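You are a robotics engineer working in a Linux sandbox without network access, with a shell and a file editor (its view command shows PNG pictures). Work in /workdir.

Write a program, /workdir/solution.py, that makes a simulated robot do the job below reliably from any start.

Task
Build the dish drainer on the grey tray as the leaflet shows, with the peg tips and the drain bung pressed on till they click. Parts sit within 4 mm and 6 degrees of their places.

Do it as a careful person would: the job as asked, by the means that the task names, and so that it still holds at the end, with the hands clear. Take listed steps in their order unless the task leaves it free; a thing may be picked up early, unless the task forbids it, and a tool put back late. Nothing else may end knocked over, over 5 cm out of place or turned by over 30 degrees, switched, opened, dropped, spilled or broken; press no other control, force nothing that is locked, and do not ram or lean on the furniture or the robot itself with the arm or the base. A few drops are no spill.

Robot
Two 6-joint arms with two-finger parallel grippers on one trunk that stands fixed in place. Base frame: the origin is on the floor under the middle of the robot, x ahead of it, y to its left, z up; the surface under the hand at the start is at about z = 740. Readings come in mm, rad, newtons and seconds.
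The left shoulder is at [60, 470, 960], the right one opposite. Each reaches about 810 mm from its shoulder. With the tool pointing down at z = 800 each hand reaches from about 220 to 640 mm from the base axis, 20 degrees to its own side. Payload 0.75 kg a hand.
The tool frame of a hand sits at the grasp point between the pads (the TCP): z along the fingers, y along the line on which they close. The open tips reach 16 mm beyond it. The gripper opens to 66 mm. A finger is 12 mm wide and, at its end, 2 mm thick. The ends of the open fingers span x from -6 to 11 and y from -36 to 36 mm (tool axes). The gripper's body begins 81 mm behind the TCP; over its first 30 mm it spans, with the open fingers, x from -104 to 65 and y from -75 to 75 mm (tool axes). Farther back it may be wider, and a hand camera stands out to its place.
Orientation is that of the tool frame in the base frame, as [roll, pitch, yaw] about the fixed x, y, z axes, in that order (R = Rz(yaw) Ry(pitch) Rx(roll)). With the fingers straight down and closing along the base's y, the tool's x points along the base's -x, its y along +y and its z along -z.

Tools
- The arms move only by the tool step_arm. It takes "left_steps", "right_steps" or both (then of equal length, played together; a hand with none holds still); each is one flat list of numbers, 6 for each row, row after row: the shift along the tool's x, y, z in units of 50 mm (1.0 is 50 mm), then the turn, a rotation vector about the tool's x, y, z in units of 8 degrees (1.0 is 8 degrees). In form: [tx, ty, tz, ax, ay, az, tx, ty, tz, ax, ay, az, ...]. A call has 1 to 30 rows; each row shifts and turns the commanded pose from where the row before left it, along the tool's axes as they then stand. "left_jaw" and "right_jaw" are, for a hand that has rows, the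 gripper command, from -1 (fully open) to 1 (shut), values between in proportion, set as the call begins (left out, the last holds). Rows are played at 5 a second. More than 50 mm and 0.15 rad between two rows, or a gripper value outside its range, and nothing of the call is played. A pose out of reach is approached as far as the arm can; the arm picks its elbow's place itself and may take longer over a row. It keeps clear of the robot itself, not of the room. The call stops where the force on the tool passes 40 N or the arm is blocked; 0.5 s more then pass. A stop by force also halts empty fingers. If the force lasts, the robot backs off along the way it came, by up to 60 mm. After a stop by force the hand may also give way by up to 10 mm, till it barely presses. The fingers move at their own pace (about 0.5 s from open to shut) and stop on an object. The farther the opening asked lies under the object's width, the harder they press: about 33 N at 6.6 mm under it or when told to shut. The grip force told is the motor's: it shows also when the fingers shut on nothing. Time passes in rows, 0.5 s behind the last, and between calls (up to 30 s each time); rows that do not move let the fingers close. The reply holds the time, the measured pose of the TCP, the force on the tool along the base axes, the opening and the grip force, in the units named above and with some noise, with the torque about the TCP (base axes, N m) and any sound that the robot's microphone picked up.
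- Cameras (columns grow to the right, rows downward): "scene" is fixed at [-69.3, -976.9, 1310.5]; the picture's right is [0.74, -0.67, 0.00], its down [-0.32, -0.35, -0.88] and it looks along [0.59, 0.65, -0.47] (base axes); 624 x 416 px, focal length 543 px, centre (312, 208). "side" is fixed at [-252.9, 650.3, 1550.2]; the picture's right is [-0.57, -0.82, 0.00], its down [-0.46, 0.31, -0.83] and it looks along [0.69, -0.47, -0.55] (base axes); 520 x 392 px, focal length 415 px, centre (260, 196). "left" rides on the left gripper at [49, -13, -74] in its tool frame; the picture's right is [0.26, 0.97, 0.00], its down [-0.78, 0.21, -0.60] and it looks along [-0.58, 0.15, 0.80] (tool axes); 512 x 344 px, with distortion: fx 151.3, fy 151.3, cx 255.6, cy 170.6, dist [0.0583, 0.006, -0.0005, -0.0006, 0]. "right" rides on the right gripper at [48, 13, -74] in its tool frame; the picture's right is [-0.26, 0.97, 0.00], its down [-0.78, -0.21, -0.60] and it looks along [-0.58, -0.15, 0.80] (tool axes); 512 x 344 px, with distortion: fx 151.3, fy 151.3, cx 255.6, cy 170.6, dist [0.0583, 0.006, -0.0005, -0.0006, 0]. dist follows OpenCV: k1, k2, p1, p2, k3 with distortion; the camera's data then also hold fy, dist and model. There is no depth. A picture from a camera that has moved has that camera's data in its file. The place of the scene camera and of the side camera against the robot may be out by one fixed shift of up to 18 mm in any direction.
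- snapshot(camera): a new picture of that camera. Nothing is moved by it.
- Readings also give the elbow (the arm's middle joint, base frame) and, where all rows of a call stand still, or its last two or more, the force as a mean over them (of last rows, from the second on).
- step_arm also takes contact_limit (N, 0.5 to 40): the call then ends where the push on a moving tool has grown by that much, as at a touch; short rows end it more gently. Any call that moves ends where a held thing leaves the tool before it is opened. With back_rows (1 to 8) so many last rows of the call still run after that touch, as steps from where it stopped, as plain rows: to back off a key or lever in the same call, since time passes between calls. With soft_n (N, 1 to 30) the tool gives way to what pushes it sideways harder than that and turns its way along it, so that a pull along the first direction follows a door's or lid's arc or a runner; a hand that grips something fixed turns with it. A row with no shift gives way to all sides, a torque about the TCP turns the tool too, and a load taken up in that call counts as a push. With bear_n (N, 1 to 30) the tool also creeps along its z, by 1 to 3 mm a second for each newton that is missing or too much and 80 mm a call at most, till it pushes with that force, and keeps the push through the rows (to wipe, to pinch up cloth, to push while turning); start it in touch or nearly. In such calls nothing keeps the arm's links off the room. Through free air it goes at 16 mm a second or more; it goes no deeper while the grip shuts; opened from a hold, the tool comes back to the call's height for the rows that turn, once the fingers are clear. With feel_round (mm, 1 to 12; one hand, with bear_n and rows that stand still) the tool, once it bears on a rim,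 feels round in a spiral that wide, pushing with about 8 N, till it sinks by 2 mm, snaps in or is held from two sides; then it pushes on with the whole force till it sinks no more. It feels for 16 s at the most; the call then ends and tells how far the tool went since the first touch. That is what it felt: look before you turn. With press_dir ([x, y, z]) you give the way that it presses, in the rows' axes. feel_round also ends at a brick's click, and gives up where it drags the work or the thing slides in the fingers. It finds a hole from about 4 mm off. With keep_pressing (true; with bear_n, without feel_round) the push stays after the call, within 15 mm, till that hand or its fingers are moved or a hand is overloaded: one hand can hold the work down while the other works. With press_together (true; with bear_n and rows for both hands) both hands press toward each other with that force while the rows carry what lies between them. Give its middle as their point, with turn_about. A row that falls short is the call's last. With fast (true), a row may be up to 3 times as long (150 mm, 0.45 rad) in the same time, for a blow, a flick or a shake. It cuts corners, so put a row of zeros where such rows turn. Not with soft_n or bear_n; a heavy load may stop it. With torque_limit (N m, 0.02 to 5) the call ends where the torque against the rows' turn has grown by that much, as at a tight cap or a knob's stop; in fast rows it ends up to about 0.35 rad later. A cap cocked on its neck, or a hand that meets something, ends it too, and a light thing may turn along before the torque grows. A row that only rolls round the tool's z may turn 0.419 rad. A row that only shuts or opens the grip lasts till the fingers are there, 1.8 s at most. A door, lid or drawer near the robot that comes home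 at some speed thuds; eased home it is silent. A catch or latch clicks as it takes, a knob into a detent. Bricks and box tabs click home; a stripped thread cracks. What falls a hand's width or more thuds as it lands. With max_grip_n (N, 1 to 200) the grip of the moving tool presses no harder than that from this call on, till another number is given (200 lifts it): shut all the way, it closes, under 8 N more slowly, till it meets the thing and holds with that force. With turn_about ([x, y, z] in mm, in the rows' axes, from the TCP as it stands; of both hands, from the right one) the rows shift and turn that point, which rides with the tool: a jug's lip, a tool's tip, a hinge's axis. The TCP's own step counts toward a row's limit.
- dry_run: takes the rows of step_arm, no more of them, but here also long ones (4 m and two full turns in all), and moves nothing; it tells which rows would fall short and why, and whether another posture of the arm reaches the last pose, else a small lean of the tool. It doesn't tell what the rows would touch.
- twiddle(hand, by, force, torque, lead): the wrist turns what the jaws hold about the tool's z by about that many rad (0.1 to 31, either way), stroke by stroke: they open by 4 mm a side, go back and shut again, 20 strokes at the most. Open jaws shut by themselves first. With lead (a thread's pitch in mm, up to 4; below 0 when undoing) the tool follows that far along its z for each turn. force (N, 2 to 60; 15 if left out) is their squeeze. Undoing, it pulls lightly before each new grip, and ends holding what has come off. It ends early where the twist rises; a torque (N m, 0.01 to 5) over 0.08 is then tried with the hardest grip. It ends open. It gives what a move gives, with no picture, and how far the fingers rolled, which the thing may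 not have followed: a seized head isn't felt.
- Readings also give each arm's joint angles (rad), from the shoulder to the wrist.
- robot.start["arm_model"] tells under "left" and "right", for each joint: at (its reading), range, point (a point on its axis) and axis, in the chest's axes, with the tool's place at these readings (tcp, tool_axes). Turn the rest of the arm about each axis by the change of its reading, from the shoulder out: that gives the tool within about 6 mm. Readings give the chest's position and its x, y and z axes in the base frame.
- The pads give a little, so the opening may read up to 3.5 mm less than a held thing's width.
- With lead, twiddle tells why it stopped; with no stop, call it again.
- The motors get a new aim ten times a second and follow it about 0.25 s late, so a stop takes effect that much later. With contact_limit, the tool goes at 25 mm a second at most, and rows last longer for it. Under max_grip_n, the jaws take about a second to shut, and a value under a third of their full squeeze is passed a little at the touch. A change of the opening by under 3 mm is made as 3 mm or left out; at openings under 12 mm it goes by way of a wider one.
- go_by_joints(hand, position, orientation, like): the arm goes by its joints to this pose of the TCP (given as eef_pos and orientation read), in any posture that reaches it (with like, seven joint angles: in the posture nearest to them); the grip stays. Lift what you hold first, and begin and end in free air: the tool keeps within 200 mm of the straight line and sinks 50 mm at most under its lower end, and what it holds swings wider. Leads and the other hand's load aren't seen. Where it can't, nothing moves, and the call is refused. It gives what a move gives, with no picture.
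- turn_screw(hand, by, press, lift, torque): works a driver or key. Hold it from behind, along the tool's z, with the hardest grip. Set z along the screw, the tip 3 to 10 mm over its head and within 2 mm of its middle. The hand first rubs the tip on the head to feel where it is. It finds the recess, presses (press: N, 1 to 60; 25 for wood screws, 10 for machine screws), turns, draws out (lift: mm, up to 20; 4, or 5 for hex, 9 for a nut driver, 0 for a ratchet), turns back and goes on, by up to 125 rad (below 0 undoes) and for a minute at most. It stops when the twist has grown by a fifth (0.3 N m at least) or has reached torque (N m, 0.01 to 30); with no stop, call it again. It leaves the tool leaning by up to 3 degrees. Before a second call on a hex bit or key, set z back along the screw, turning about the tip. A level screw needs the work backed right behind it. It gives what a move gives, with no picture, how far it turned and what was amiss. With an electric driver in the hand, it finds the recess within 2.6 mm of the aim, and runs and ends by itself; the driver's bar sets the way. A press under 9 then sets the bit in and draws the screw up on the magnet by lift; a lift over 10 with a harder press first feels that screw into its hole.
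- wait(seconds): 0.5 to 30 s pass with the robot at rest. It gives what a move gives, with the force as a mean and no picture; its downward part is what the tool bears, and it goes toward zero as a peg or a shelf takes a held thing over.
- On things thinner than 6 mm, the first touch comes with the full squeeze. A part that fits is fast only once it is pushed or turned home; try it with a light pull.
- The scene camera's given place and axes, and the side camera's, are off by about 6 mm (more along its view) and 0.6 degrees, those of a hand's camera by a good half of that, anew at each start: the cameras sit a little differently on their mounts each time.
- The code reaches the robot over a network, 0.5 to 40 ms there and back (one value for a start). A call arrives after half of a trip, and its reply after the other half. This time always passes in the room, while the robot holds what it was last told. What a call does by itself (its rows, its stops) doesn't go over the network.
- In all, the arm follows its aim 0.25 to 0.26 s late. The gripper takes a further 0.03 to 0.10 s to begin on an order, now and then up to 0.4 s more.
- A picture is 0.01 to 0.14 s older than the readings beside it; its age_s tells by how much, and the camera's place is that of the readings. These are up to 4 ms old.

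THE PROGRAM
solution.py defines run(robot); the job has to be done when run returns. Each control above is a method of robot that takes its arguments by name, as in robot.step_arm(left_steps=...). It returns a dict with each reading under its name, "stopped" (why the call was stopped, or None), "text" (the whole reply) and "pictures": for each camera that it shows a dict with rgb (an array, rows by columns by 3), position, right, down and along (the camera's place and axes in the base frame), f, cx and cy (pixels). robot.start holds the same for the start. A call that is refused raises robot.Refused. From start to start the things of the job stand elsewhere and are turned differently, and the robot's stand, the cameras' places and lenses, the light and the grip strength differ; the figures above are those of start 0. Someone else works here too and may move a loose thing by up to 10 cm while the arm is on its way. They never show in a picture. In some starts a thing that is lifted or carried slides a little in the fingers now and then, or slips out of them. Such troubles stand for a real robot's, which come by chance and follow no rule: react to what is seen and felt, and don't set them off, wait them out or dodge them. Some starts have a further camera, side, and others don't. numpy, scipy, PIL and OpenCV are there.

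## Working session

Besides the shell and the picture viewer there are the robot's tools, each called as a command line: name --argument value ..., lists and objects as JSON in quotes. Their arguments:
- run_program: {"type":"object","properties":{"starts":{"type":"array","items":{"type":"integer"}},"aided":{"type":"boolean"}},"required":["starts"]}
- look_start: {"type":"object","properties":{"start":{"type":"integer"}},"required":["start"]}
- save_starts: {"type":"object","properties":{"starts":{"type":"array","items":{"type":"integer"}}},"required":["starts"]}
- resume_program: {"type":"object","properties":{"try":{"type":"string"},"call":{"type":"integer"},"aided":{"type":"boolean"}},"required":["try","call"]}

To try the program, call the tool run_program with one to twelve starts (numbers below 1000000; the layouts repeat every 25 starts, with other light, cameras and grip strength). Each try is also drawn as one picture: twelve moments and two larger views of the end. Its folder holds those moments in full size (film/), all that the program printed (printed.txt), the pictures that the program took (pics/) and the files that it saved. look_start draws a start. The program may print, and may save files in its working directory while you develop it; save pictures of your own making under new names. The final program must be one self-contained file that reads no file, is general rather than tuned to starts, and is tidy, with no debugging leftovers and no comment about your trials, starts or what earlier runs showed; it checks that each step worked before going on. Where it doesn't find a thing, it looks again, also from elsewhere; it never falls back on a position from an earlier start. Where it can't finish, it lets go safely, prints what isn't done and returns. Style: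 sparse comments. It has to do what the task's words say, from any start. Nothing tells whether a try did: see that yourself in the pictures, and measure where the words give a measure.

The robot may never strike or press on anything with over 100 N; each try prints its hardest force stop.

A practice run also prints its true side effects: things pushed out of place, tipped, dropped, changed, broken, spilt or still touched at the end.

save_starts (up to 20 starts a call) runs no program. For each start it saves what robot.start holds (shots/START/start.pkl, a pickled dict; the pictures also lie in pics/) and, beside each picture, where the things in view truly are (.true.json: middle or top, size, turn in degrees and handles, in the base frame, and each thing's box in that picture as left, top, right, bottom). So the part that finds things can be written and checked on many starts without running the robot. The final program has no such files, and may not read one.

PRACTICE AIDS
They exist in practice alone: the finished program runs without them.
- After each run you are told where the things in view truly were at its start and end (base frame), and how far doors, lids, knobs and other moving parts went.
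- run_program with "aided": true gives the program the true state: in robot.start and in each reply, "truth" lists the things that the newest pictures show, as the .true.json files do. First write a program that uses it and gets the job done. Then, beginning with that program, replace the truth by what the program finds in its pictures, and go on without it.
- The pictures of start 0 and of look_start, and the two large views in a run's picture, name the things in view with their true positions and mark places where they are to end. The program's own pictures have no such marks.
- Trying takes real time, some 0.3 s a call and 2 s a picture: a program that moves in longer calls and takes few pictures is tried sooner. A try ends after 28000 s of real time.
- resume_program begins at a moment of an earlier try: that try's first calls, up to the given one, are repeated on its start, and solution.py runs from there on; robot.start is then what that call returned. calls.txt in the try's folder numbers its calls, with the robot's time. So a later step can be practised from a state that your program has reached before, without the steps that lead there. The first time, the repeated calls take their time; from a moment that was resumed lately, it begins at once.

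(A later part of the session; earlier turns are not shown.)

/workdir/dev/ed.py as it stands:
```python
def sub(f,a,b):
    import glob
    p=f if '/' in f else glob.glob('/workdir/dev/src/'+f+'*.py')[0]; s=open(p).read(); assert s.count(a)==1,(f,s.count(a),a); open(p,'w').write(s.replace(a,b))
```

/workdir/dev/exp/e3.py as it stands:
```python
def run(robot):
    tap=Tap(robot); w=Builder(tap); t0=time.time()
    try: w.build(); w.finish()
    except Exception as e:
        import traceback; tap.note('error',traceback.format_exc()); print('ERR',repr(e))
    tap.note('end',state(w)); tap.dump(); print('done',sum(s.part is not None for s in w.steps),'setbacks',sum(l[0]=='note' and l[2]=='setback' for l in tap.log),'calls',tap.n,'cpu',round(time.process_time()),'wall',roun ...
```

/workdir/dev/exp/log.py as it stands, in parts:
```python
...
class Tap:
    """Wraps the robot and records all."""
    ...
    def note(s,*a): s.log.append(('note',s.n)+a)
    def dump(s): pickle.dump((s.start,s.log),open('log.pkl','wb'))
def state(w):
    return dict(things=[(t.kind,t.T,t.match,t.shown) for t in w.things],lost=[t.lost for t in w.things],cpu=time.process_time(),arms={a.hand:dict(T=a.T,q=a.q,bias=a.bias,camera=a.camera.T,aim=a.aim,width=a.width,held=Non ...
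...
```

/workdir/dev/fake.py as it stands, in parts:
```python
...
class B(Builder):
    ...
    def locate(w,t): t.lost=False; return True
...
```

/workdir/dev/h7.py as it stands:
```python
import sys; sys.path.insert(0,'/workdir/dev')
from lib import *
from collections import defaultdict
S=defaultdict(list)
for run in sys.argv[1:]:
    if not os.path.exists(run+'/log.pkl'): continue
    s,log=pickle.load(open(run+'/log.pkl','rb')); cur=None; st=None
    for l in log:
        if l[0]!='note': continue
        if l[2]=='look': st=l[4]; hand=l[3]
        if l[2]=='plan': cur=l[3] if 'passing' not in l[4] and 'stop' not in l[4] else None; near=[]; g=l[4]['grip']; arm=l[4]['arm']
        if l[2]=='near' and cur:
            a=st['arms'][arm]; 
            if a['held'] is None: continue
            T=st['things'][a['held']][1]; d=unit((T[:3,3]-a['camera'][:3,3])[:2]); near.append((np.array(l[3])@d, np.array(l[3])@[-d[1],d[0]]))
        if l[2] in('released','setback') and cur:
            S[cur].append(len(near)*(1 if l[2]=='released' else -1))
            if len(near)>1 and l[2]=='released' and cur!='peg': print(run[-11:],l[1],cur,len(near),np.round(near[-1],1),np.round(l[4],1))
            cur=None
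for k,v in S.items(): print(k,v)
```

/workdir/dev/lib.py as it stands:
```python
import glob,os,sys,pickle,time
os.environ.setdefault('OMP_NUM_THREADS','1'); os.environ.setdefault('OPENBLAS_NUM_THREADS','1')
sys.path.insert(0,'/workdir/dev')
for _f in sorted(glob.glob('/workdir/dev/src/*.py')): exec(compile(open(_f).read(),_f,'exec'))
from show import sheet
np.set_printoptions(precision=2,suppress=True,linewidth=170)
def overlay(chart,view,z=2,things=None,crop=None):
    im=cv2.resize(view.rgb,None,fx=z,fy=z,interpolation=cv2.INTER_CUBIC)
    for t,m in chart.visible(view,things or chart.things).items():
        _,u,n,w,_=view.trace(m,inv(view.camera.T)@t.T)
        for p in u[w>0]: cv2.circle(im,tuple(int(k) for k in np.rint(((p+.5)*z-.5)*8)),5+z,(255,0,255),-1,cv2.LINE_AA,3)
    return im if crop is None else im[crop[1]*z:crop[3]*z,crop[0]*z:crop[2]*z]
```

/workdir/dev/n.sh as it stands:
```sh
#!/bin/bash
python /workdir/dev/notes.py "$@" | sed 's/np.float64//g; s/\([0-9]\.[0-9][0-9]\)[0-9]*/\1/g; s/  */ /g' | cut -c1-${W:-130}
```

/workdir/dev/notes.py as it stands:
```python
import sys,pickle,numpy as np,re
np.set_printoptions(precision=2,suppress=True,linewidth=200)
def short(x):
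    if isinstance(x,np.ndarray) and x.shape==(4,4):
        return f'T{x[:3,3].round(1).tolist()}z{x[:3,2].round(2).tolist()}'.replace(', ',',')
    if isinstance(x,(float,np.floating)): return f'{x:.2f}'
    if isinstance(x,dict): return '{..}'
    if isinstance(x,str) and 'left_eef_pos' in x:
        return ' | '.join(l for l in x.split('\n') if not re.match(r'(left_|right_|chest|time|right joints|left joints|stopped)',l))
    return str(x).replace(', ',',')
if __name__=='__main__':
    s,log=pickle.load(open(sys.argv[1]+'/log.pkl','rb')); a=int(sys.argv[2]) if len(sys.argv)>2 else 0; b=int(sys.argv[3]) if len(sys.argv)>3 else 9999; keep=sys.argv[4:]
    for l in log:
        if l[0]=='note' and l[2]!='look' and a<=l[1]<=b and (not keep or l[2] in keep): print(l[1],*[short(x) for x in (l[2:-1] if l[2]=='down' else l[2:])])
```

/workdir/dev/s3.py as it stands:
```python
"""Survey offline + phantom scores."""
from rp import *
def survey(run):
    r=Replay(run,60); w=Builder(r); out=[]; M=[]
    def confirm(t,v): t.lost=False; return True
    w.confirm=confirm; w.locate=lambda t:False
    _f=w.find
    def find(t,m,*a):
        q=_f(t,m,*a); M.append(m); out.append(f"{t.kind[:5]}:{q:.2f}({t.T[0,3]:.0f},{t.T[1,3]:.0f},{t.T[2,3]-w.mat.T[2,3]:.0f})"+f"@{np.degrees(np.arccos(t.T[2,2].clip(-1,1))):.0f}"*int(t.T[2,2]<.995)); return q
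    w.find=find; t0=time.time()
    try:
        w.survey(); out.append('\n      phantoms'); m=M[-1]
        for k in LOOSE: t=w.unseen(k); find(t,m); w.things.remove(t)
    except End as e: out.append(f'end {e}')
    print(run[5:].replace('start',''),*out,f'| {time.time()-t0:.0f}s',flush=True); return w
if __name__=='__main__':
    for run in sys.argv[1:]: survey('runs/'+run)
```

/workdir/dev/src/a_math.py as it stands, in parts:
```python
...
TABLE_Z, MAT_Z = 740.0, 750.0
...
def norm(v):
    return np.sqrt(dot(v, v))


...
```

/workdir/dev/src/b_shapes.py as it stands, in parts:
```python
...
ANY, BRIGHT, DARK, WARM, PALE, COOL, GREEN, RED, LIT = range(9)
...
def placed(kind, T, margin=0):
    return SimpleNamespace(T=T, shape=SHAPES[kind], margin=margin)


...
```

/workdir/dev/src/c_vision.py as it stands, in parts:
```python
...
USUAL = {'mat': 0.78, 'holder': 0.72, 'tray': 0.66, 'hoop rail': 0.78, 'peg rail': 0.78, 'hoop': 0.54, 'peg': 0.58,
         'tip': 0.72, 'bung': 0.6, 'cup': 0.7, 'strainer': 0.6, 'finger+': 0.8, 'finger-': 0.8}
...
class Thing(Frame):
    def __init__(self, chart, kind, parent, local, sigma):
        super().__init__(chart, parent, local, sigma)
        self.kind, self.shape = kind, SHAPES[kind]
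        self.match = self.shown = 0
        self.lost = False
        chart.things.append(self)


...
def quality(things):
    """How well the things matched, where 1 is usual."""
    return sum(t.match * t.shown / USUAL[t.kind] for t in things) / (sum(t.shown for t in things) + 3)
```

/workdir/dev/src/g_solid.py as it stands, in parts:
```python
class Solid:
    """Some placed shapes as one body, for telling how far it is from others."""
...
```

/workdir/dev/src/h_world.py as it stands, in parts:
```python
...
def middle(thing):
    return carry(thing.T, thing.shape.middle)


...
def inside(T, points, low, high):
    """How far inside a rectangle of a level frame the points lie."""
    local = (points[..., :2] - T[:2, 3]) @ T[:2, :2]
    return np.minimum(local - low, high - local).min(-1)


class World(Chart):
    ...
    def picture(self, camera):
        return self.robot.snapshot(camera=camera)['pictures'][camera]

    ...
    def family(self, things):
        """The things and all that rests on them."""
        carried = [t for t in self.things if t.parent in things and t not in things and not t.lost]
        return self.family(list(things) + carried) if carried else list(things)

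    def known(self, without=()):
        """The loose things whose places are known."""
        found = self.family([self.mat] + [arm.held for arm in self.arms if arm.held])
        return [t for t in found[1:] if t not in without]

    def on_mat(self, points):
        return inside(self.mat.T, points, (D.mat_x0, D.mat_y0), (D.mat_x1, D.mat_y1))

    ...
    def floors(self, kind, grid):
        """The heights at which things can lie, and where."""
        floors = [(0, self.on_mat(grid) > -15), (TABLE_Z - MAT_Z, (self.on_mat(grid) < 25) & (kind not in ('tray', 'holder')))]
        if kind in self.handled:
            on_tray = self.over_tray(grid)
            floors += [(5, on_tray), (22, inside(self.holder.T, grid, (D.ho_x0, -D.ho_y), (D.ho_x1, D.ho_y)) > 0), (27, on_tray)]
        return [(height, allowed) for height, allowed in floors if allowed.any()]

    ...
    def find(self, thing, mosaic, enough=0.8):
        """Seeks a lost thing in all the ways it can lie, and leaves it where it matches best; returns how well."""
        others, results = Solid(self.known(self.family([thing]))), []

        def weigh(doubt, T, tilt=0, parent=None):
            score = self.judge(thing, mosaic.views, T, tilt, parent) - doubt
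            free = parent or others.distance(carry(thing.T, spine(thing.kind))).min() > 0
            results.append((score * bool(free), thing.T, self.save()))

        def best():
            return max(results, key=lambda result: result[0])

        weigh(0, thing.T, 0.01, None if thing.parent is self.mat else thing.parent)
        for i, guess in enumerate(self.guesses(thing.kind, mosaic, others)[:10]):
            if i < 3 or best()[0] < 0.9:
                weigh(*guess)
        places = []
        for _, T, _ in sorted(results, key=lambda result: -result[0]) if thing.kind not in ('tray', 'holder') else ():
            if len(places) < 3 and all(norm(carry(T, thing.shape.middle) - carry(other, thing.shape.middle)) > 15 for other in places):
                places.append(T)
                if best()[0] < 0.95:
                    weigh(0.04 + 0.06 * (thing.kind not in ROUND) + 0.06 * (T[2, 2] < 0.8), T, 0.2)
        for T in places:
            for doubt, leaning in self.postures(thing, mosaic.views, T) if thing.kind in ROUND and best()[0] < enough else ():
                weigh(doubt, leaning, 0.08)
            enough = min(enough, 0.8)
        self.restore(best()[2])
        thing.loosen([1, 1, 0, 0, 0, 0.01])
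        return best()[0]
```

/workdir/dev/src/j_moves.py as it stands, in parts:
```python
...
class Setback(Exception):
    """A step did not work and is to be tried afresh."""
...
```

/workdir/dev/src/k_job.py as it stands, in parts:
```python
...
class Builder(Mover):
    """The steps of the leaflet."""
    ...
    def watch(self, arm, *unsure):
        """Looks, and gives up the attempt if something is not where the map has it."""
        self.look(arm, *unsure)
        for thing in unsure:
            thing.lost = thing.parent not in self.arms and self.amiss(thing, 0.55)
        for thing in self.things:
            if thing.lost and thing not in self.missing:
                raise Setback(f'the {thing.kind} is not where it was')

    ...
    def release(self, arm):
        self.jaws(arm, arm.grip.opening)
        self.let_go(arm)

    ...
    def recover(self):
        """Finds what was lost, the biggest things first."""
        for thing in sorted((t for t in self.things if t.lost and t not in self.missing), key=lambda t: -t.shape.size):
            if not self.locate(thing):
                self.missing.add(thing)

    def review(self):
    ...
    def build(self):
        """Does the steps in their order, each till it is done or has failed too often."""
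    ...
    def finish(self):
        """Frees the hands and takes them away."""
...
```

View /workdir/dev/v/a.png

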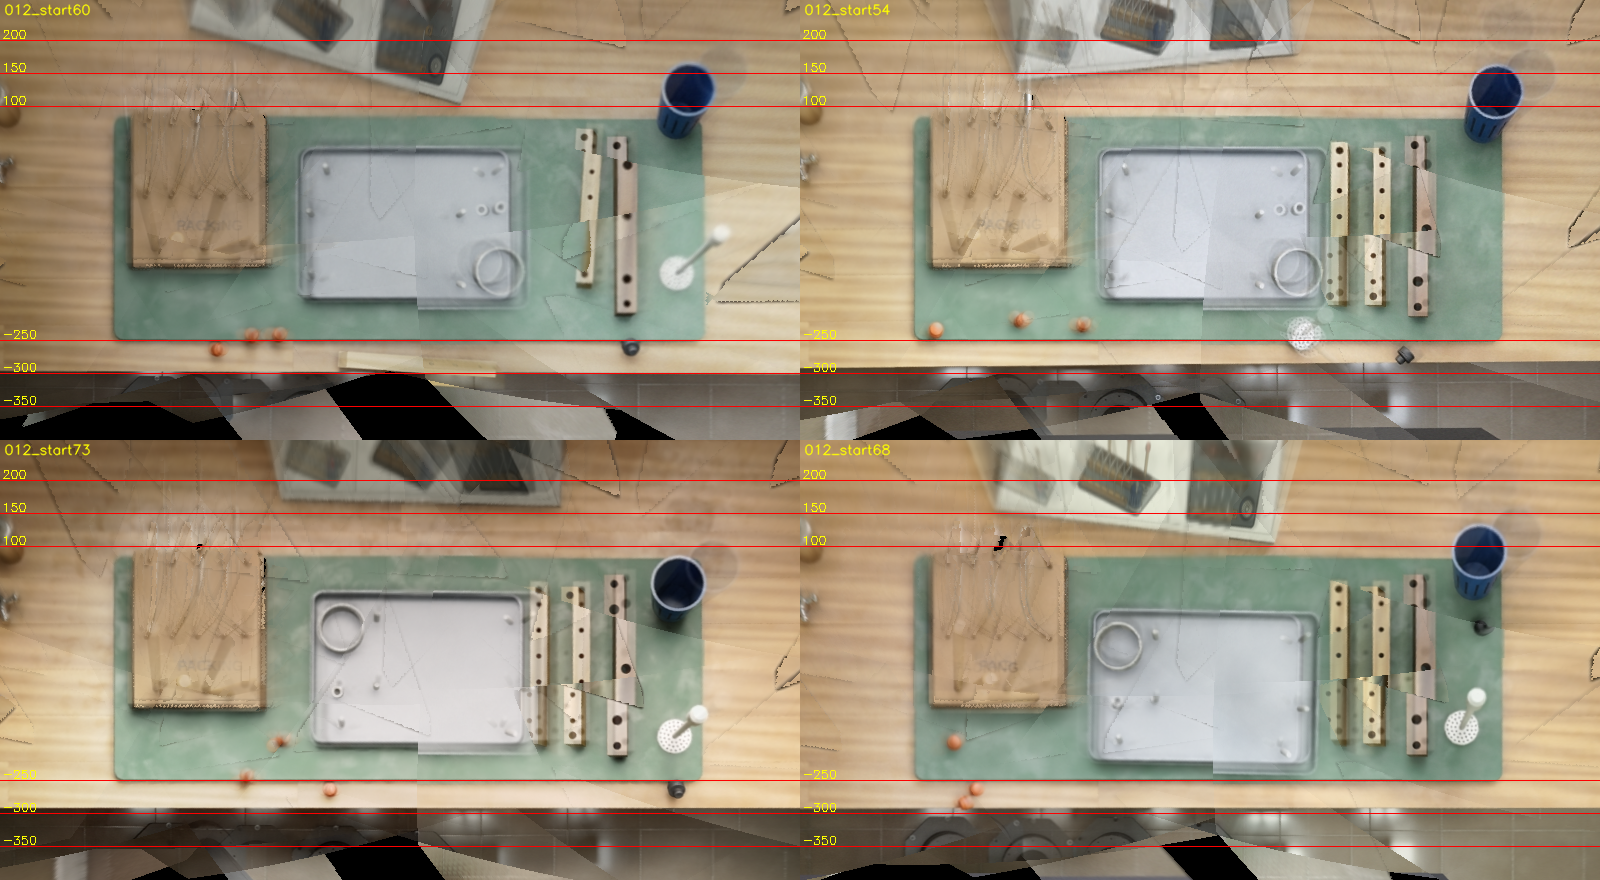

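```bash
cd /workdir/dev; cat > /tmp/e4.py <<'E'
from ed import sub
sub('h_','''        floors = [(0, self.on_mat(grid) > -15), (TABLE_Z - MAT_Z, (self.on_mat(grid) < 25) & (kind not in ('tray', 'holder')))]
''','''        on_table = (inside(self.mat.T, grid, (-305, -1200), (600, 1200)) > 0) & (kind not in ('tray', 'holder'))
        floors = [(0, self.on_mat(grid) > -15), (TABLE_Z - MAT_Z, on_table & (self.on_mat(grid) < 25))]
''')
sub('h_',"others, results = Solid(self.known(self.family([thing]))), []","others, results = Solid(self.known(self.family([thing])) + [placed('room', self.mat.T)]), []")
sub('c_','''        self.lost = False
''','''        self.lost, self.level = False, 1
''')
sub('c_',"t.match * t.shown / USUAL[t.kind] for","t.match * t.shown / (USUAL[t.kind] * t.level) for")
sub('k_','''        """Finds what was lost, the biggest things first."""
''','''        """Finds what was lost, the biggest things first. Less is asked of one that shows poorly in this light."""
''')
sub('k_','''            if not self.locate(thing):
                self.missing.add(thing)
''','''            before = middle(thing)
            if not self.locate(thing):
                self.missing.add(thing)
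            if thing.lost or norm(middle(thing) - before) < 3:
                thing.level = max(0.85 * thing.level, 0.6)
''')
sub('k_','''            thing.lost = thing.parent not in self.arms
            raise Setback(f'the grip missed''','''            thing.lost, thing.level = thing.parent not in self.arms, 1
            raise Setback(f'the grip missed''')
open('exp/e3.py','w').write('''class Stop(Exception): pass
def run(robot):
    tap=Tap(robot); w=Builder(tap); t0=time.time(); S=[]
    def trace(*a):
        tap.note(*map(plain,a))
        if a[0]=='setback': S.append(a[1])
        if a[0] in('setback','plan') and (len(S)>=7 or tap.n>1150 or time.time()-t0>2900): raise Stop
    w.trace=trace
    try: w.build(); w.finish()
    except Stop: print('stopped early')
    except Exception as e:
        import traceback; tap.note('error',traceback.format_exc()); print('ERR',repr(e))
    tap.note('end',state(w)); tap.dump(); print('done',sum(s.part is not None for s in w.steps),'setbacks',len(S),'calls',tap.n,'cpu',round(time.process_time()),'wall',round(time.time()-t0))
''')
E
PYTHONPATH=. python /tmp/e4.py; cd ..; (python dev/s3.py 012_start{60,68} > /tmp/s0.txt 2>&1 & python dev/fake.py 1 23 > /tmp/s1.txt 2>&1;  python dev/rp.py runs/012_start51 100 2>&1 | head -5; wait); cat /tmp/s0.txt /tmp/s1.txt
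```

```text
end 42
240 MB 37.248050133
        1    0.000    0.000   34.411   34.411 k_job.py:361(build)
        1    0.000    0.000   34.411   34.411 j_moves.py:179(survey)
        7    0.000    0.000   21.880    3.126 j_moves.py:152(search_in)
012_60 tray:0.85(480,-265,-0) cup:0.84(646,-665,-4) strai:0.85(416,-661,-0) peg r:0.91(482,-584,-1) hoop :1.03(507,-533,-0) hoop :0.82(288,-281,1)@90 tip:0.98(315,-34,1) tip:0.97(316,-72,1) tip:0.85(296,18,-10) bung:0.70(309,-601,-7)@15 
      phantoms cup:0.48(677,-275,6)@33 strai:0.44(669,-228,26)@90 peg r:0.38(492,-552,22)@88 hoop :0.33(286,-39,1)@90 tip:0.79(254,-273,0)@92 bung:0.60(670,-289,0)@54 | 77s
012_68 tray:1.04(443,-252,-0) cup:1.00(605,-660,-0) strai:0.90(385,-640,-0) peg r:1.02(475,-580,-0) hoop :1.14(475,-466,-0) hoop :1.08(474,-522,1) tip:0.84(298,88,-10) tip:0.82(364,119,0) tip:0.63(280,100,-0)@77 bung:1.07(536,-667,1) 
      phantoms cup:0.59(652,-326,8)@43 strai:0.56(675,-232,1)@30 peg r:0.08(282,-587,-10) hoop :0.28(292,-23,1)@90 tip:0.59(651,-330,7)@147 bung:0.67(685,-316,11)@146 | 75s
1 hr:R0 hr:R0 pr:R1 <0.8|18>h:R7 h:L>8 <0.6|18>h:R4 h:L>8 <0.6|18>h:R4 h:L>8 <0.6|18>h:R4 h:L>8 <0.6|18>h:R4 h:L>8 <0.6|18>h:R4 p:R1 p:R3 p:L2 t:R4 t:L8 t:L3 b:R2 c:R0 s:R0 pending 0 calls 455 rows 2042 39s
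23 hr:R2 hr:R3 pr:R0 h:L>9 <0.8|-18>h:R3 h:L>9 <1.0|18>h:R3 h:L>9 <1.0|18>h:R3 h:L>9 <0.8|-0>h:R2 h:L>8 <0.8|-0>h:R2 h:L>8 <0.8|0>h:R2 p:L2 p:L>6 p:R2 p:L>6 p:R2 t:R2 t:L_7 t:L_9 t:R2 t:R4 b:R6 c:R2 s:R1 pending 0 calls 530 rows 2724 46s
```

```bash
cd /workdir
python dev/build.py dev/exp/log.py dev/exp/e3.py
```

```text
(no output)
```

run_program --starts '[76,79,85,87,92,93,96,98]'

```text
start 76: the program ran to its end; ended at 1527 s after 1167 calls; force stops 0; side effects: none; picture: runs/013_start76/film.png
truly, at the start (base frame, mm): drainer tray middle [476.0, -207.0, 761.0], turned -10.0 degrees; hoop rail middle [474.0, -383.0, 761.0], turned 2.0 degrees; hoop rail middle [476.0, -438.0, 761.0], turned 2.0 degrees; peg rail middle [478.0, -496.0, 762.0], turned 2.0 degrees; plate hoop middle [536.0, 220.0, 800.0], turned -88.0 degrees; plate hoop middle [538.0, 186.0, 800.0], turned -88.0 degrees; plate hoop middle [539.0, 152.0, 800.0], turned -88.0 degrees; plate hoop middle [540.0, 118.0, 800.0], turned -88.0 degrees; plate hoop middle [542.0, 84.0, 800.0], turned -88.0 degrees; plate hoop middle [543.0, 51.0, 800.0], turned -88.0 degrees; glass peg middle [411.0, 195.0, 813.0], turned -88.0 degrees; glass peg middle [414.0, 131.0, 813.0], turned -88.0 degrees; glass peg middle [416.0, 66.0, 813.0], turned -88.0 degrees; cutlery cup middle [642.0, -564.0, 786.0], turned 158.0 degrees; lift out strainer middle [326.0, -565.0, 795.0], turned -159.0 degrees; peg tip middle [345.0, 232.0, 759.0], turned -129.0 degrees
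truly, at the end (base frame, mm): drainer tray middle [479.0, -205.0, 761.0], turned -10.0 degrees; hoop rail middle [430.0, -273.0, 766.0], turned -10.0 degrees; hoop rail middle [447.0, -179.0, 766.0], turned -10.0 degrees; peg rail middle [493.0, -127.0, 767.0], turned -10.0 degrees; plate hoop middle [355.0, -211.0, 801.0], turned 169.0 degrees; plate hoop middle [388.0, -217.0, 801.0], turned -10.0 degrees; plate hoop middle [422.0, -223.0, 801.0], turned 170.0 degrees; plate hoop middle [458.0, -229.0, 801.0], turned 169.0 degrees; plate hoop middle [491.0, -236.0, 801.0], turned 169.0 degrees; plate hoop middle [525.0, -242.0, 801.0], turned 169.0 degrees; glass peg middle [409.0, -112.0, 814.0], turned -157.0 degrees; glass peg middle [493.0, -126.0, 814.0], turned 171.0 degrees; glass peg middle [578.0, -145.0, 814.0], turned -134.0 degrees; cutlery cup middle [642.0, -564.0, 786.0], turned 158.0 degrees; lift out strainer middle [326.0, -565.0, 795.0], turned -159.0 degrees; peg tip middle [326.0, 126.0, 760.0], turned -52.0 degrees
stopped early
done 14 setbacks 4 calls 1167 cpu 316 wall 2659

start 79: the program ran to its end; ended at 1260 s after 897 calls; force stops 0; side effects: none; picture: runs/013_start79/film.png
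truly, at the start (base frame, mm): drainer tray middle [464.0, -211.0, 761.0], turned -90.0 degrees; hoop rail middle [463.0, -416.0, 761.0], turned 0.0 degrees; hoop rail middle [462.0, -472.0, 761.0], turned 0.0 degrees; peg rail middle [462.0, -530.0, 762.0], turned 0.0 degrees; plate hoop middle [554.0, 183.0, 800.0], turned -90.0 degrees; plate hoop middle [553.0, 149.0, 800.0], turned -90.0 degrees; plate hoop middle [553.0, 115.0, 800.0], turned -90.0 degrees; plate hoop middle [553.0, 81.0, 800.0], turned -90.0 degrees; plate hoop middle [553.0, 47.0, 800.0], turned -90.0 degrees; plate hoop middle [552.0, 13.0, 800.0], turned -90.0 degrees; glass peg middle [427.0, 164.0, 813.0], turned -90.0 degrees; glass peg middle [427.0, 99.0, 813.0], turned -90.0 degrees; glass peg middle [426.0, 34.0, 813.0], turned -90.0 degrees; cutlery cup middle [617.0, -625.0, 786.0], turned -20.0 degrees; lift out strainer middle [307.0, -351.0, 795.0], turned -18.0 degrees; peg tip middle [315.0, 198.0, 759.0], turned -172.0 degrees
truly, at the end (base frame, mm): drainer tray middle [457.0, -211.0, 761.0], turned -90.0 degrees; hoop rail middle [381.0, -174.0, 766.0], turned 90.0 degrees; hoop rail middle [477.0, -174.0, 766.0], turned 90.0 degrees; peg rail middle [537.0, -210.0, 767.0], turned 90.0 degrees; plate hoop middle [429.0, -259.0, 801.0], turned -90.0 degrees; plate hoop middle [429.0, -223.0, 801.0], turned 90.0 degrees; plate hoop middle [428.0, -191.0, 801.0], turned 90.0 degrees; plate hoop middle [428.0, -157.0, 801.0], turned 91.0 degrees; plate hoop middle [428.0, -123.0, 801.0], turned 90.0 degrees; plate hoop middle [428.0, -89.0, 801.0], turned -90.0 degrees; glass peg middle [537.0, -295.0, 814.0], turned -59.0 degrees; glass peg middle [537.0, -210.0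, 814.0], turned -75.0 degrees; glass peg middle [537.0, -125.0, 814.0], turned -92.0 degrees; cutlery cup middle [399.0, -327.0, 791.0], turned 86.0 degrees; lift out strainer middle [399.0, -326.0, 804.0], turned -18.0 degrees; peg tip middle [537.0, -295.0, 870.0], turned 135.0 degrees
done 18 setbacks 2 calls 897 cpu 254 wall 1941

start 85: the program ran to its end; ended at 1196 s after 929 calls; force stops 0; side effects: none; picture: runs/013_start85/film.png
truly, at the start (base frame, mm): drainer tray middle [477.0, -266.0, 761.0], turned -90.0 degrees; hoop rail middle [276.0, -279.0, 751.0], turned 87.0 degrees; hoop rail middle [504.0, -535.0, 761.0], turned 177.0 degrees; peg rail middle [478.0, -585.0, 762.0], turned 0.0 degrees; plate hoop middle [561.0, 130.0, 800.0], turned -90.0 degrees; plate hoop middle [561.0, 96.0, 800.0], turned -90.0 degrees; plate hoop middle [562.0, 62.0, 800.0], turned -90.0 degrees; plate hoop middle [562.0, 28.0, 800.0], turned -90.0 degrees; plate hoop middle [562.0, -6.0, 800.0], turned -90.0 degrees; plate hoop middle [562.0, -40.0, 800.0], turned -90.0 degrees; glass peg middle [435.0, 109.0, 813.0], turned -90.0 degrees; glass peg middle [436.0, 44.0, 813.0], turned -90.0 degrees; glass peg middle [436.0, -21.0, 813.0], turned -90.0 degrees; cutlery cup middle [640.0, -666.0, 786.0], turned -71.0 degrees; lift out strainer middle [410.0, -662.0, 795.0], turned -3.0 degrees; peg tip middle [317.0, -71.0, 759.0], turned 167.0 degrees
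truly, at the end (base frame, mm): drainer tray middle [465.0, -266.0, 761.0], turned -89.0 degrees; hoop rail middle [388.0, -231.0, 766.0], turned -89.0 degrees; hoop rail middle [484.0, -229.0, 766.0], turned -89.0 degrees; peg rail middle [544.0, -265.0, 767.0], turned 91.0 degrees; plate hoop middle [436.0, -315.0, 801.0], turned -89.0 degrees; plate hoop middle [436.0, -281.0, 801.0], turned 91.0 degrees; plate hoop middle [435.0, -248.0, 801.0], turned -89.0 degrees; plate hoop middle [435.0, -213.0, 801.0], turned -89.0 degrees; plate hoop middle [435.0, -179.0, 801.0], turned -89.0 degrees; plate hoop middle [434.0, -145.0, 801.0], turned -89.0 degrees; glass peg middle [545.0, -350.0, 814.0], turned -89.0 degrees; glass peg middle [544.0, -265.0, 814.0], turned -72.0 degrees; glass peg middle [543.0, -180.0, 814.0], turned -105.0 degrees; cutlery cup middle [407.0, -384.0, 791.0], turned 5.0 degrees; lift out strainer middle [406.0, -383.0, 804.0], turned 44.0 degrees; peg tip middle [543.0, -180.0, 870.0], turned 95.0 degrees
done 18 setbacks 1 calls 929 cpu 242 wall 2099

start 87: the program ran to its end; ended at 715 s after 534 calls; force stops 0; side effects: drainer hoop0 is still touched; picture: runs/013_start87/film.png
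truly, at the start (base frame, mm): drainer tray middle [417.0, -267.0, 761.0], turned -90.0 degrees; hoop rail middle [417.0, -472.0, 761.0], turned 0.0 degrees; hoop rail middle [417.0, -528.0, 761.0], turned 0.0 degrees; peg rail middle [417.0, -586.0, 762.0], turned 0.0 degrees; plate hoop middle [503.0, 128.0, 800.0], turned -90.0 degrees; plate hoop middle [503.0, 94.0, 800.0], turned -90.0 degrees; plate hoop middle [503.0, 60.0, 800.0], turned -90.0 degrees; plate hoop middle [503.0, 26.0, 800.0], turned -90.0 degrees; plate hoop middle [503.0, -8.0, 800.0], turned -90.0 degrees; plate hoop middle [503.0, -42.0, 800.0], turned -90.0 degrees; glass peg middle [377.0, 108.0, 813.0], turned -90.0 degrees; glass peg middle [377.0, 43.0, 813.0], turned -90.0 degrees; glass peg middle [377.0, -22.0, 813.0], turned -90.0 degrees; cutlery cup middle [517.0, -662.0, 786.0], turned -90.0 degrees; lift out strainer middle [269.0, -357.0, 795.0], turned 2.0 degrees; peg tip middle [265.0, -69.0, 759.0], turned -53.0 degrees
truly, at the end (base frame, mm): drainer tray middle [417.0, -266.0, 761.0], turned -90.0 degrees; hoop rail middle [340.0, -230.0, 766.0], turned 90.0 degrees; hoop rail middle [436.0, -230.0, 766.0], turned 90.0 degrees; peg rail middle [497.0, -266.0, 767.0], turned 90.0 degrees; plate hoop middle [433.0, 16.0, 905.0], turned 172.0 degrees; plate hoop middle [388.0, -279.0, 801.0], turned -90.0 degrees; plate hoop middle [388.0, -247.0, 801.0], turned -90.0 degrees; plate hoop middle [387.0, -215.0, 801.0], turned -90.0 degrees; plate hoop middle [388.0, -182.0, 801.0], turned -90.0 degrees; plate hoop middle [387.0, -145.0, 801.0], turned 90.0 degrees; glass peg middle [376.0, 108.0, 813.0], turned -90.0 degrees; glass peg middle [376.0, 43.0, 813.0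], turned -90.0 degrees; glass peg middle [376.0, -22.0, 813.0], turned -90.0 degrees; cutlery cup middle [517.0, -662.0, 786.0], turned -90.0 degrees; lift out strainer middle [269.0, -356.0, 795.0], turned 2.0 degrees; peg tip middle [265.0, -68.0, 759.0], turned -53.0 degrees
stopped early
done 8 setbacks 7 calls 534 cpu 180 wall 1155

start 92: the program ran to its end; ended at 1116 s after 819 calls; force stops 0; side effects: none; picture: runs/013_start92/film.png
truly, at the start (base frame, mm): drainer tray middle [474.0, -258.0, 761.0], turned -91.0 degrees; hoop rail middle [471.0, -463.0, 761.0], turned -1.0 degrees; hoop rail middle [471.0, -519.0, 761.0], turned -1.0 degrees; peg rail middle [454.0, -581.0, 762.0], turned -176.0 degrees; plate hoop middle [566.0, 135.0, 800.0], turned -91.0 degrees; plate hoop middle [566.0, 101.0, 800.0], turned -91.0 degrees; plate hoop middle [565.0, 67.0, 800.0], turned -91.0 degrees; plate hoop middle [565.0, 33.0, 800.0], turned -91.0 degrees; plate hoop middle [564.0, -1.0, 800.0], turned -91.0 degrees; plate hoop middle [564.0, -35.0, 800.0], turned -91.0 degrees; glass peg middle [440.0, 117.0, 813.0], turned -91.0 degrees; glass peg middle [439.0, 52.0, 813.0], turned -91.0 degrees; glass peg middle [438.0, -13.0, 813.0], turned -91.0 degrees; cutlery cup middle [655.0, -645.0, 781.0], turned 106.0 degrees; lift out strainer middle [398.0, -662.0, 795.0], turned -49.0 degrees; peg tip middle [275.0, -62.0, 749.0], turned 130.0 degrees
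truly, at the end (base frame, mm): drainer tray middle [466.0, -259.0, 761.0], turned -91.0 degrees; hoop rail middle [390.0, -221.0, 766.0], turned 89.0 degrees; hoop rail middle [486.0, -223.0, 766.0], turned 89.0 degrees; peg rail middle [545.0, -262.0, 767.0], turned -91.0 degrees; plate hoop middle [436.0, -307.0, 801.0], turned 89.0 degrees; plate hoop middle [436.0, -274.0, 801.0], turned -91.0 degrees; plate hoop middle [437.0, -240.0, 801.0], turned -92.0 degrees; plate hoop middle [438.0, -205.0, 801.0], turned -91.0 degrees; plate hoop middle [438.0, -173.0, 801.0], turned -91.0 degrees; plate hoop middle [439.0, -137.0, 801.0], turned -91.0 degrees; glass peg middle [543.0, -347.0, 814.0], turned -76.0 degrees; glass peg middle [545.0, -261.0, 814.0], turned -60.0 degrees; glass peg middle [547.0, -176.0, 814.0], turned -104.0 degrees; cutlery cup middle [404.0, -376.0, 791.0], turned -135.0 degrees; lift out strainer middle [404.0, -375.0, 804.0], turned -5.0 degrees; peg tip middle [543.0, -347.0, 870.0], turned -136.0 degrees
done 18 setbacks 0 calls 819 cpu 265 wall 1903

start 93: the program ran to its end; ended at 1232 s after 879 calls; force stops 0; side effects: none; picture: runs/013_start93/film.png
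truly, at the start (base frame, mm): drainer tray middle [437.0, -250.0, 761.0], turned 89.0 degrees; hoop rail middle [470.0, -465.0, 761.0], turned 0.0 degrees; hoop rail middle [470.0, -521.0, 761.0], turned 0.0 degrees; peg rail middle [470.0, -579.0, 762.0], turned 0.0 degrees; plate hoop middle [556.0, 135.0, 800.0], turned -90.0 degrees; plate hoop middle [556.0, 101.0, 800.0], turned -90.0 degrees; plate hoop middle [556.0, 67.0, 800.0], turned -90.0 degrees; plate hoop middle [556.0, 33.0, 800.0], turned -90.0 degrees; plate hoop middle [556.0, -1.0, 800.0], turned -90.0 degrees; plate hoop middle [556.0, -35.0, 800.0], turned -90.0 degrees; glass peg middle [430.0, 115.0, 813.0], turned -90.0 degrees; glass peg middle [430.0, 50.0, 813.0], turned -90.0 degrees; glass peg middle [430.0, -15.0, 813.0], turned -90.0 degrees; cutlery cup middle [601.0, -659.0, 786.0], turned 77.0 degrees; lift out strainer middle [381.0, -640.0, 795.0], turned -154.0 degrees; peg tip middle [293.0, 89.0, 749.0], turned 90.0 degrees
truly, at the end (base frame, mm): drainer tray middle [439.0, -250.0, 761.0], turned 89.0 degrees; hoop rail middle [419.0, -285.0, 766.0], turned 89.0 degrees; hoop rail middle [515.0, -286.0, 766.0], turned 89.0 degrees; peg rail middle [359.0, -249.0, 767.0], turned 89.0 degrees; plate hoop middle [466.0, -368.0, 801.0], turned 89.0 degrees; plate hoop middle [466.0, -337.0, 801.0], turned 89.0 degrees; plate hoop middle [466.0, -303.0, 801.0], turned -91.0 degrees; plate hoop middle [467.0, -269.0, 801.0], turned -91.0 degrees; plate hoop middle [467.0, -235.0, 801.0], turned -91.0 degrees; plate hoop middle [468.0, -201.0, 801.0], turned -91.0 degrees; glass peg middle [358.0, -333.0, 814.0], turned -46.0 degrees; glass peg middle [359.0, -248.0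, 814.0], turned -59.0 degrees; glass peg middle [361.0, -163.0, 814.0], turned -36.0 degrees; cutlery cup middle [601.0, -659.0, 786.0], turned 77.0 degrees; lift out strainer middle [381.0, -640.0, 795.0], turned -154.0 degrees; peg tip middle [359.0, -248.0, 870.0], turned 119.0 degrees
stopped early
done 14 setbacks 7 calls 879 cpu 277 wall 2050

start 96: the program ran to its end; ended at 1763 s after 1161 calls; force stops 0; side effects: none; picture: runs/013_start96/film.png
truly, at the start (base frame, mm): drainer tray middle [473.0, -158.0, 761.0], turned -91.0 degrees; hoop rail middle [471.0, -363.0, 761.0], turned -1.0 degrees; hoop rail middle [293.0, -325.0, 751.0], turned -90.0 degrees; peg rail middle [469.0, -477.0, 762.0], turned -1.0 degrees; plate hoop middle [564.0, 235.0, 800.0], turned -91.0 degrees; plate hoop middle [564.0, 202.0, 800.0], turned -91.0 degrees; plate hoop middle [564.0, 168.0, 800.0], turned -91.0 degrees; plate hoop middle [563.0, 134.0, 800.0], turned -91.0 degrees; plate hoop middle [563.0, 100.0, 800.0], turned -91.0 degrees; plate hoop middle [562.0, 66.0, 800.0], turned -91.0 degrees; glass peg middle [438.0, 217.0, 813.0], turned -91.0 degrees; glass peg middle [437.0, 152.0, 813.0], turned -91.0 degrees; glass peg middle [437.0, 87.0, 813.0], turned -91.0 degrees; cutlery cup middle [653.0, -562.0, 782.0], turned -51.0 degrees; lift out strainer middle [312.0, -564.0, 795.0], turned -17.0 degrees; peg tip middle [328.0, 169.0, 759.0], turned 51.0 degrees
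truly, at the end (base frame, mm): drainer tray middle [386.0, -79.0, 761.0], turned -100.0 degrees; hoop rail middle [412.0, -46.0, 766.0], turned -100.0 degrees; hoop rail middle [317.0, -31.0, 766.0], turned -100.0 degrees; peg rail middle [466.0, -92.0, 767.0], turned -100.0 degrees; plate hoop middle [350.0, -122.0, 801.0], turned -99.0 degrees; plate hoop middle [355.0, -90.0, 801.0], turned 81.0 degrees; plate hoop middle [362.0, -54.0, 801.0], turned 81.0 degrees; plate hoop middle [367.0, -24.0, 801.0], turned -99.0 degrees; plate hoop middle [374.0, 12.0, 801.0], turned -98.0 degrees; plate hoop middle [380.0, 48.0, 801.0], turned -99.0 degrees; glass peg middle [449.0, -178.0, 814.0], turned -66.0 degrees; glass peg middle [465.0, -93.0, 814.0], turned -88.0 degrees; glass peg middle [479.0, -9.0, 814.0], turned -110.0 degrees; cutlery cup middle [309.0, -185.0, 791.0], turned 62.0 degrees; lift out strainer middle [309.0, -185.0, 804.0], turned 16.0 degrees; peg tip middle [465.0, -93.0, 870.0], turned 33.0 degrees
stopped early
done 16 setbacks 7 calls 1161 cpu 382 wall 2675

start 98: the program ran to its end; ended at 1662 s after 1202 calls; force stops 0; side effects: drainer bung is still touched; drainer tip2 is still touched; picture: runs/013_start98/film.png
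truly, at the start (base frame, mm): drainer tray middle [513.0, -181.0, 761.0], turned 90.0 degrees; hoop rail middle [520.0, -365.0, 761.0], turned 0.0 degrees; hoop rail middle [520.0, -421.0, 761.0], turned 0.0 degrees; peg rail middle [520.0, -479.0, 762.0], turned 0.0 degrees; plate hoop middle [606.0, 235.0, 800.0], turned -90.0 degrees; plate hoop middle [606.0, 201.0, 800.0], turned -90.0 degrees; plate hoop middle [606.0, 167.0, 800.0], turned -90.0 degrees; plate hoop middle [606.0, 133.0, 800.0], turned -90.0 degrees; plate hoop middle [606.0, 99.0, 800.0], turned -90.0 degrees; plate hoop middle [606.0, 65.0, 800.0], turned -90.0 degrees; glass peg middle [480.0, 215.0, 813.0], turned -90.0 degrees; glass peg middle [480.0, 150.0, 813.0], turned -90.0 degrees; glass peg middle [480.0, 85.0, 813.0], turned -90.0 degrees; cutlery cup middle [620.0, -555.0, 786.0], turned -90.0 degrees; lift out strainer middle [419.0, -558.0, 795.0], turned 76.0 degrees; peg tip middle [412.0, 31.0, 759.0], turned -91.0 degrees
truly, at the end (base frame, mm): drainer tray middle [515.0, -178.0, 761.0], turned 89.0 degrees; hoop rail middle [494.0, -214.0, 766.0], turned 89.0 degrees; hoop rail middle [590.0, -215.0, 766.0], turned -91.0 degrees; peg rail middle [434.0, -177.0, 767.0], turned 89.0 degrees; plate hoop middle [540.0, -300.0, 801.0], turned 88.0 degrees; plate hoop middle [541.0, -265.0, 801.0], turned 89.0 degrees; plate hoop middle [541.0, -232.0, 801.0], turned 89.0 degrees; plate hoop middle [541.0, -197.0, 801.0], turned 89.0 degrees; plate hoop middle [542.0, -163.0, 801.0], turned 89.0 degrees; plate hoop middle [543.0, -129.0, 801.0], turned 90.0 degrees; glass peg middle [433.0, -262.0, 814.0], turned 133.0 degrees; glass peg middle [435.0, -178.0, 814.0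], turned -169.0 degrees; glass peg middle [435.0, -92.0, 814.0], turned -143.0 degrees; cutlery cup middle [620.0, -555.0, 786.0], turned -90.0 degrees; lift out strainer middle [419.0, -558.0, 795.0], turned 76.0 degrees; peg tip middle [433.0, -262.0, 870.0], turned 31.0 degrees
stopped early
done 15 setbacks 6 calls 1202 cpu 303 wall 2898
```

```bash
cd /workdir; python dev/h7.py runs/013* | tail -9; for r in 76 79 85 87 92 93 96 98; do echo == $r; dev/n.sh runs/013_start$r 0 2000 setback surveyed error rechecked inspected; done
```

```text
013_start98 246 hoop 4 [1.6 0. ] [ 0. -0.  0.]
hoop rail [1, 1, 1, 1, 1, 1, 1, 1, 1, 1, 1, 0, 1, 1, 1, 1, 1]
peg rail [1, 1, 2, 1, 4, 1, 1, 1]
hoop [7, 8, 4, 1, 1, 5, 1, 1, 1, 1, 1, 2, 1, 1, 1, 1, 1, 1, 1, 1, 1, 1, 1, 1, 1, -8, -8, 0, 0, 0, 0, 1, 1, 1, 1, 1, 1, 1, 1, 1, 1, 2, 1, 1, 1, 2, 1, 1, 1, 4, 1, 0, 1, 1, 1, 1]
peg [1, 0, 1, 1, 1, 1, 1, 1, 3, 1, 1, 1, 1, 1, 1, 1, 1, 2, 2, 1, 2, 1]
tip [2, -8, -8, 1, 1, 2, 1, 2, 1, 1, 2, 1, 1, 0, -8, -4, 1, 1, 1, 1, 7, 1, 1, 1, 1]
bung [1, -8, 2, 2, 4, -8, -8, -8, -8]
cup [1, 1, 2, 1]
strainer [1, 1, 1, 1]
== 76
55 surveyed
395 rechecked hoop [-0. 0.02 -0. ] 0.31 2
416 setback no clear way
625 rechecked hoop [-0.09 -0.06 -0.01] 0.87 2
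836 setback the holder is not where it was
1030 setback the tip did not go in
1115 setback the tip did not go in
== 79
56 surveyed
240 rechecked hoop [-0. -0. -0.03] 0.46 2
402 rechecked hoop [ 0. 0.02 -0.02] 0.40 2
695 setback the holder is not where it was
710 setback no tip can be brought there
892 inspected [(0.98),(0.87),(0.98),(0.89),(0.79),(0.96),(0.98),(0.67),(1.02),(0.93),(0.94),(0.96),(0.97),(1.02),(1.1),(1.17),(1.0
== 85
60 surveyed
782 setback the bung did not go in
924 inspected [(1.11),(0.97),(1.01),(0.88),(1.03),(1.04),(0.99),(1.05),(0.48),(0.91),(1.01),(1.02),(1.03),(1.06),(1.07),(1.21),(0.
== 87
57 surveyed
323 setback the holder is not where it was
407 setback the hoop did not go in
490 setback the hoop did not go in
528 setback no clear way
530 setback no clear way
532 setback no clear way
534 setback no clear way
== 92
65 surveyed
814 inspected [(1.03),(0.9),(0.99),(0.82),(0.76),(0.88),(0.9),(0.93),(0.86),(0.85),(0.95),(0.85),(0.91),(0.93),(0.92),(1.03),(0.95
== 93
59 surveyed
94 setback the hoop rail is not where it was
413 rechecked hoop [-0.02 0.02 0.02] 0.57 2
536 setback the tip is not where it was
628 setback the tip did not go in
699 setback the tip is held badly
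781 rechecked tip [-0.01 -0.01 -0.01] 0.02 2
855 setback no tip can be brought there
867 setback no tip can be brought there
879 setback no tip can be brought there
== 96
55 surveyed
271 rechecked hoop [ 0.03 -0.02 0.02] 0.55 2
884 inspected [(1.04),(1.0),(1.02),(0.77),(0.92),(0.61),(0.92),(1.01),(1.02),(0.89),(1.0),(0.35),(1.02),(1.02),(0.21),(1.1),(1.09)
888 rechecked peg [-0. -0. -0.] 0.16 2
892 rechecked tip [ 0.02 -0.01 -0.04] 0.24 2
998 setback no peg can be brought there
1015 setback the peg is not where it was
1076 setback no peg can be brought there
1091 setback the peg is not where it was
1112 setback no peg can be brought there
1132 setback no peg can be brought there
1161 setback the peg slipped out
== 98
69 surveyed
266 setback the tip is not where it was
347 setback the hoop is held badly
889 setback the bung did not go in
992 setback the bung did not go in
1096 setback the bung did not go in
1202 setback the bung did not go in
```

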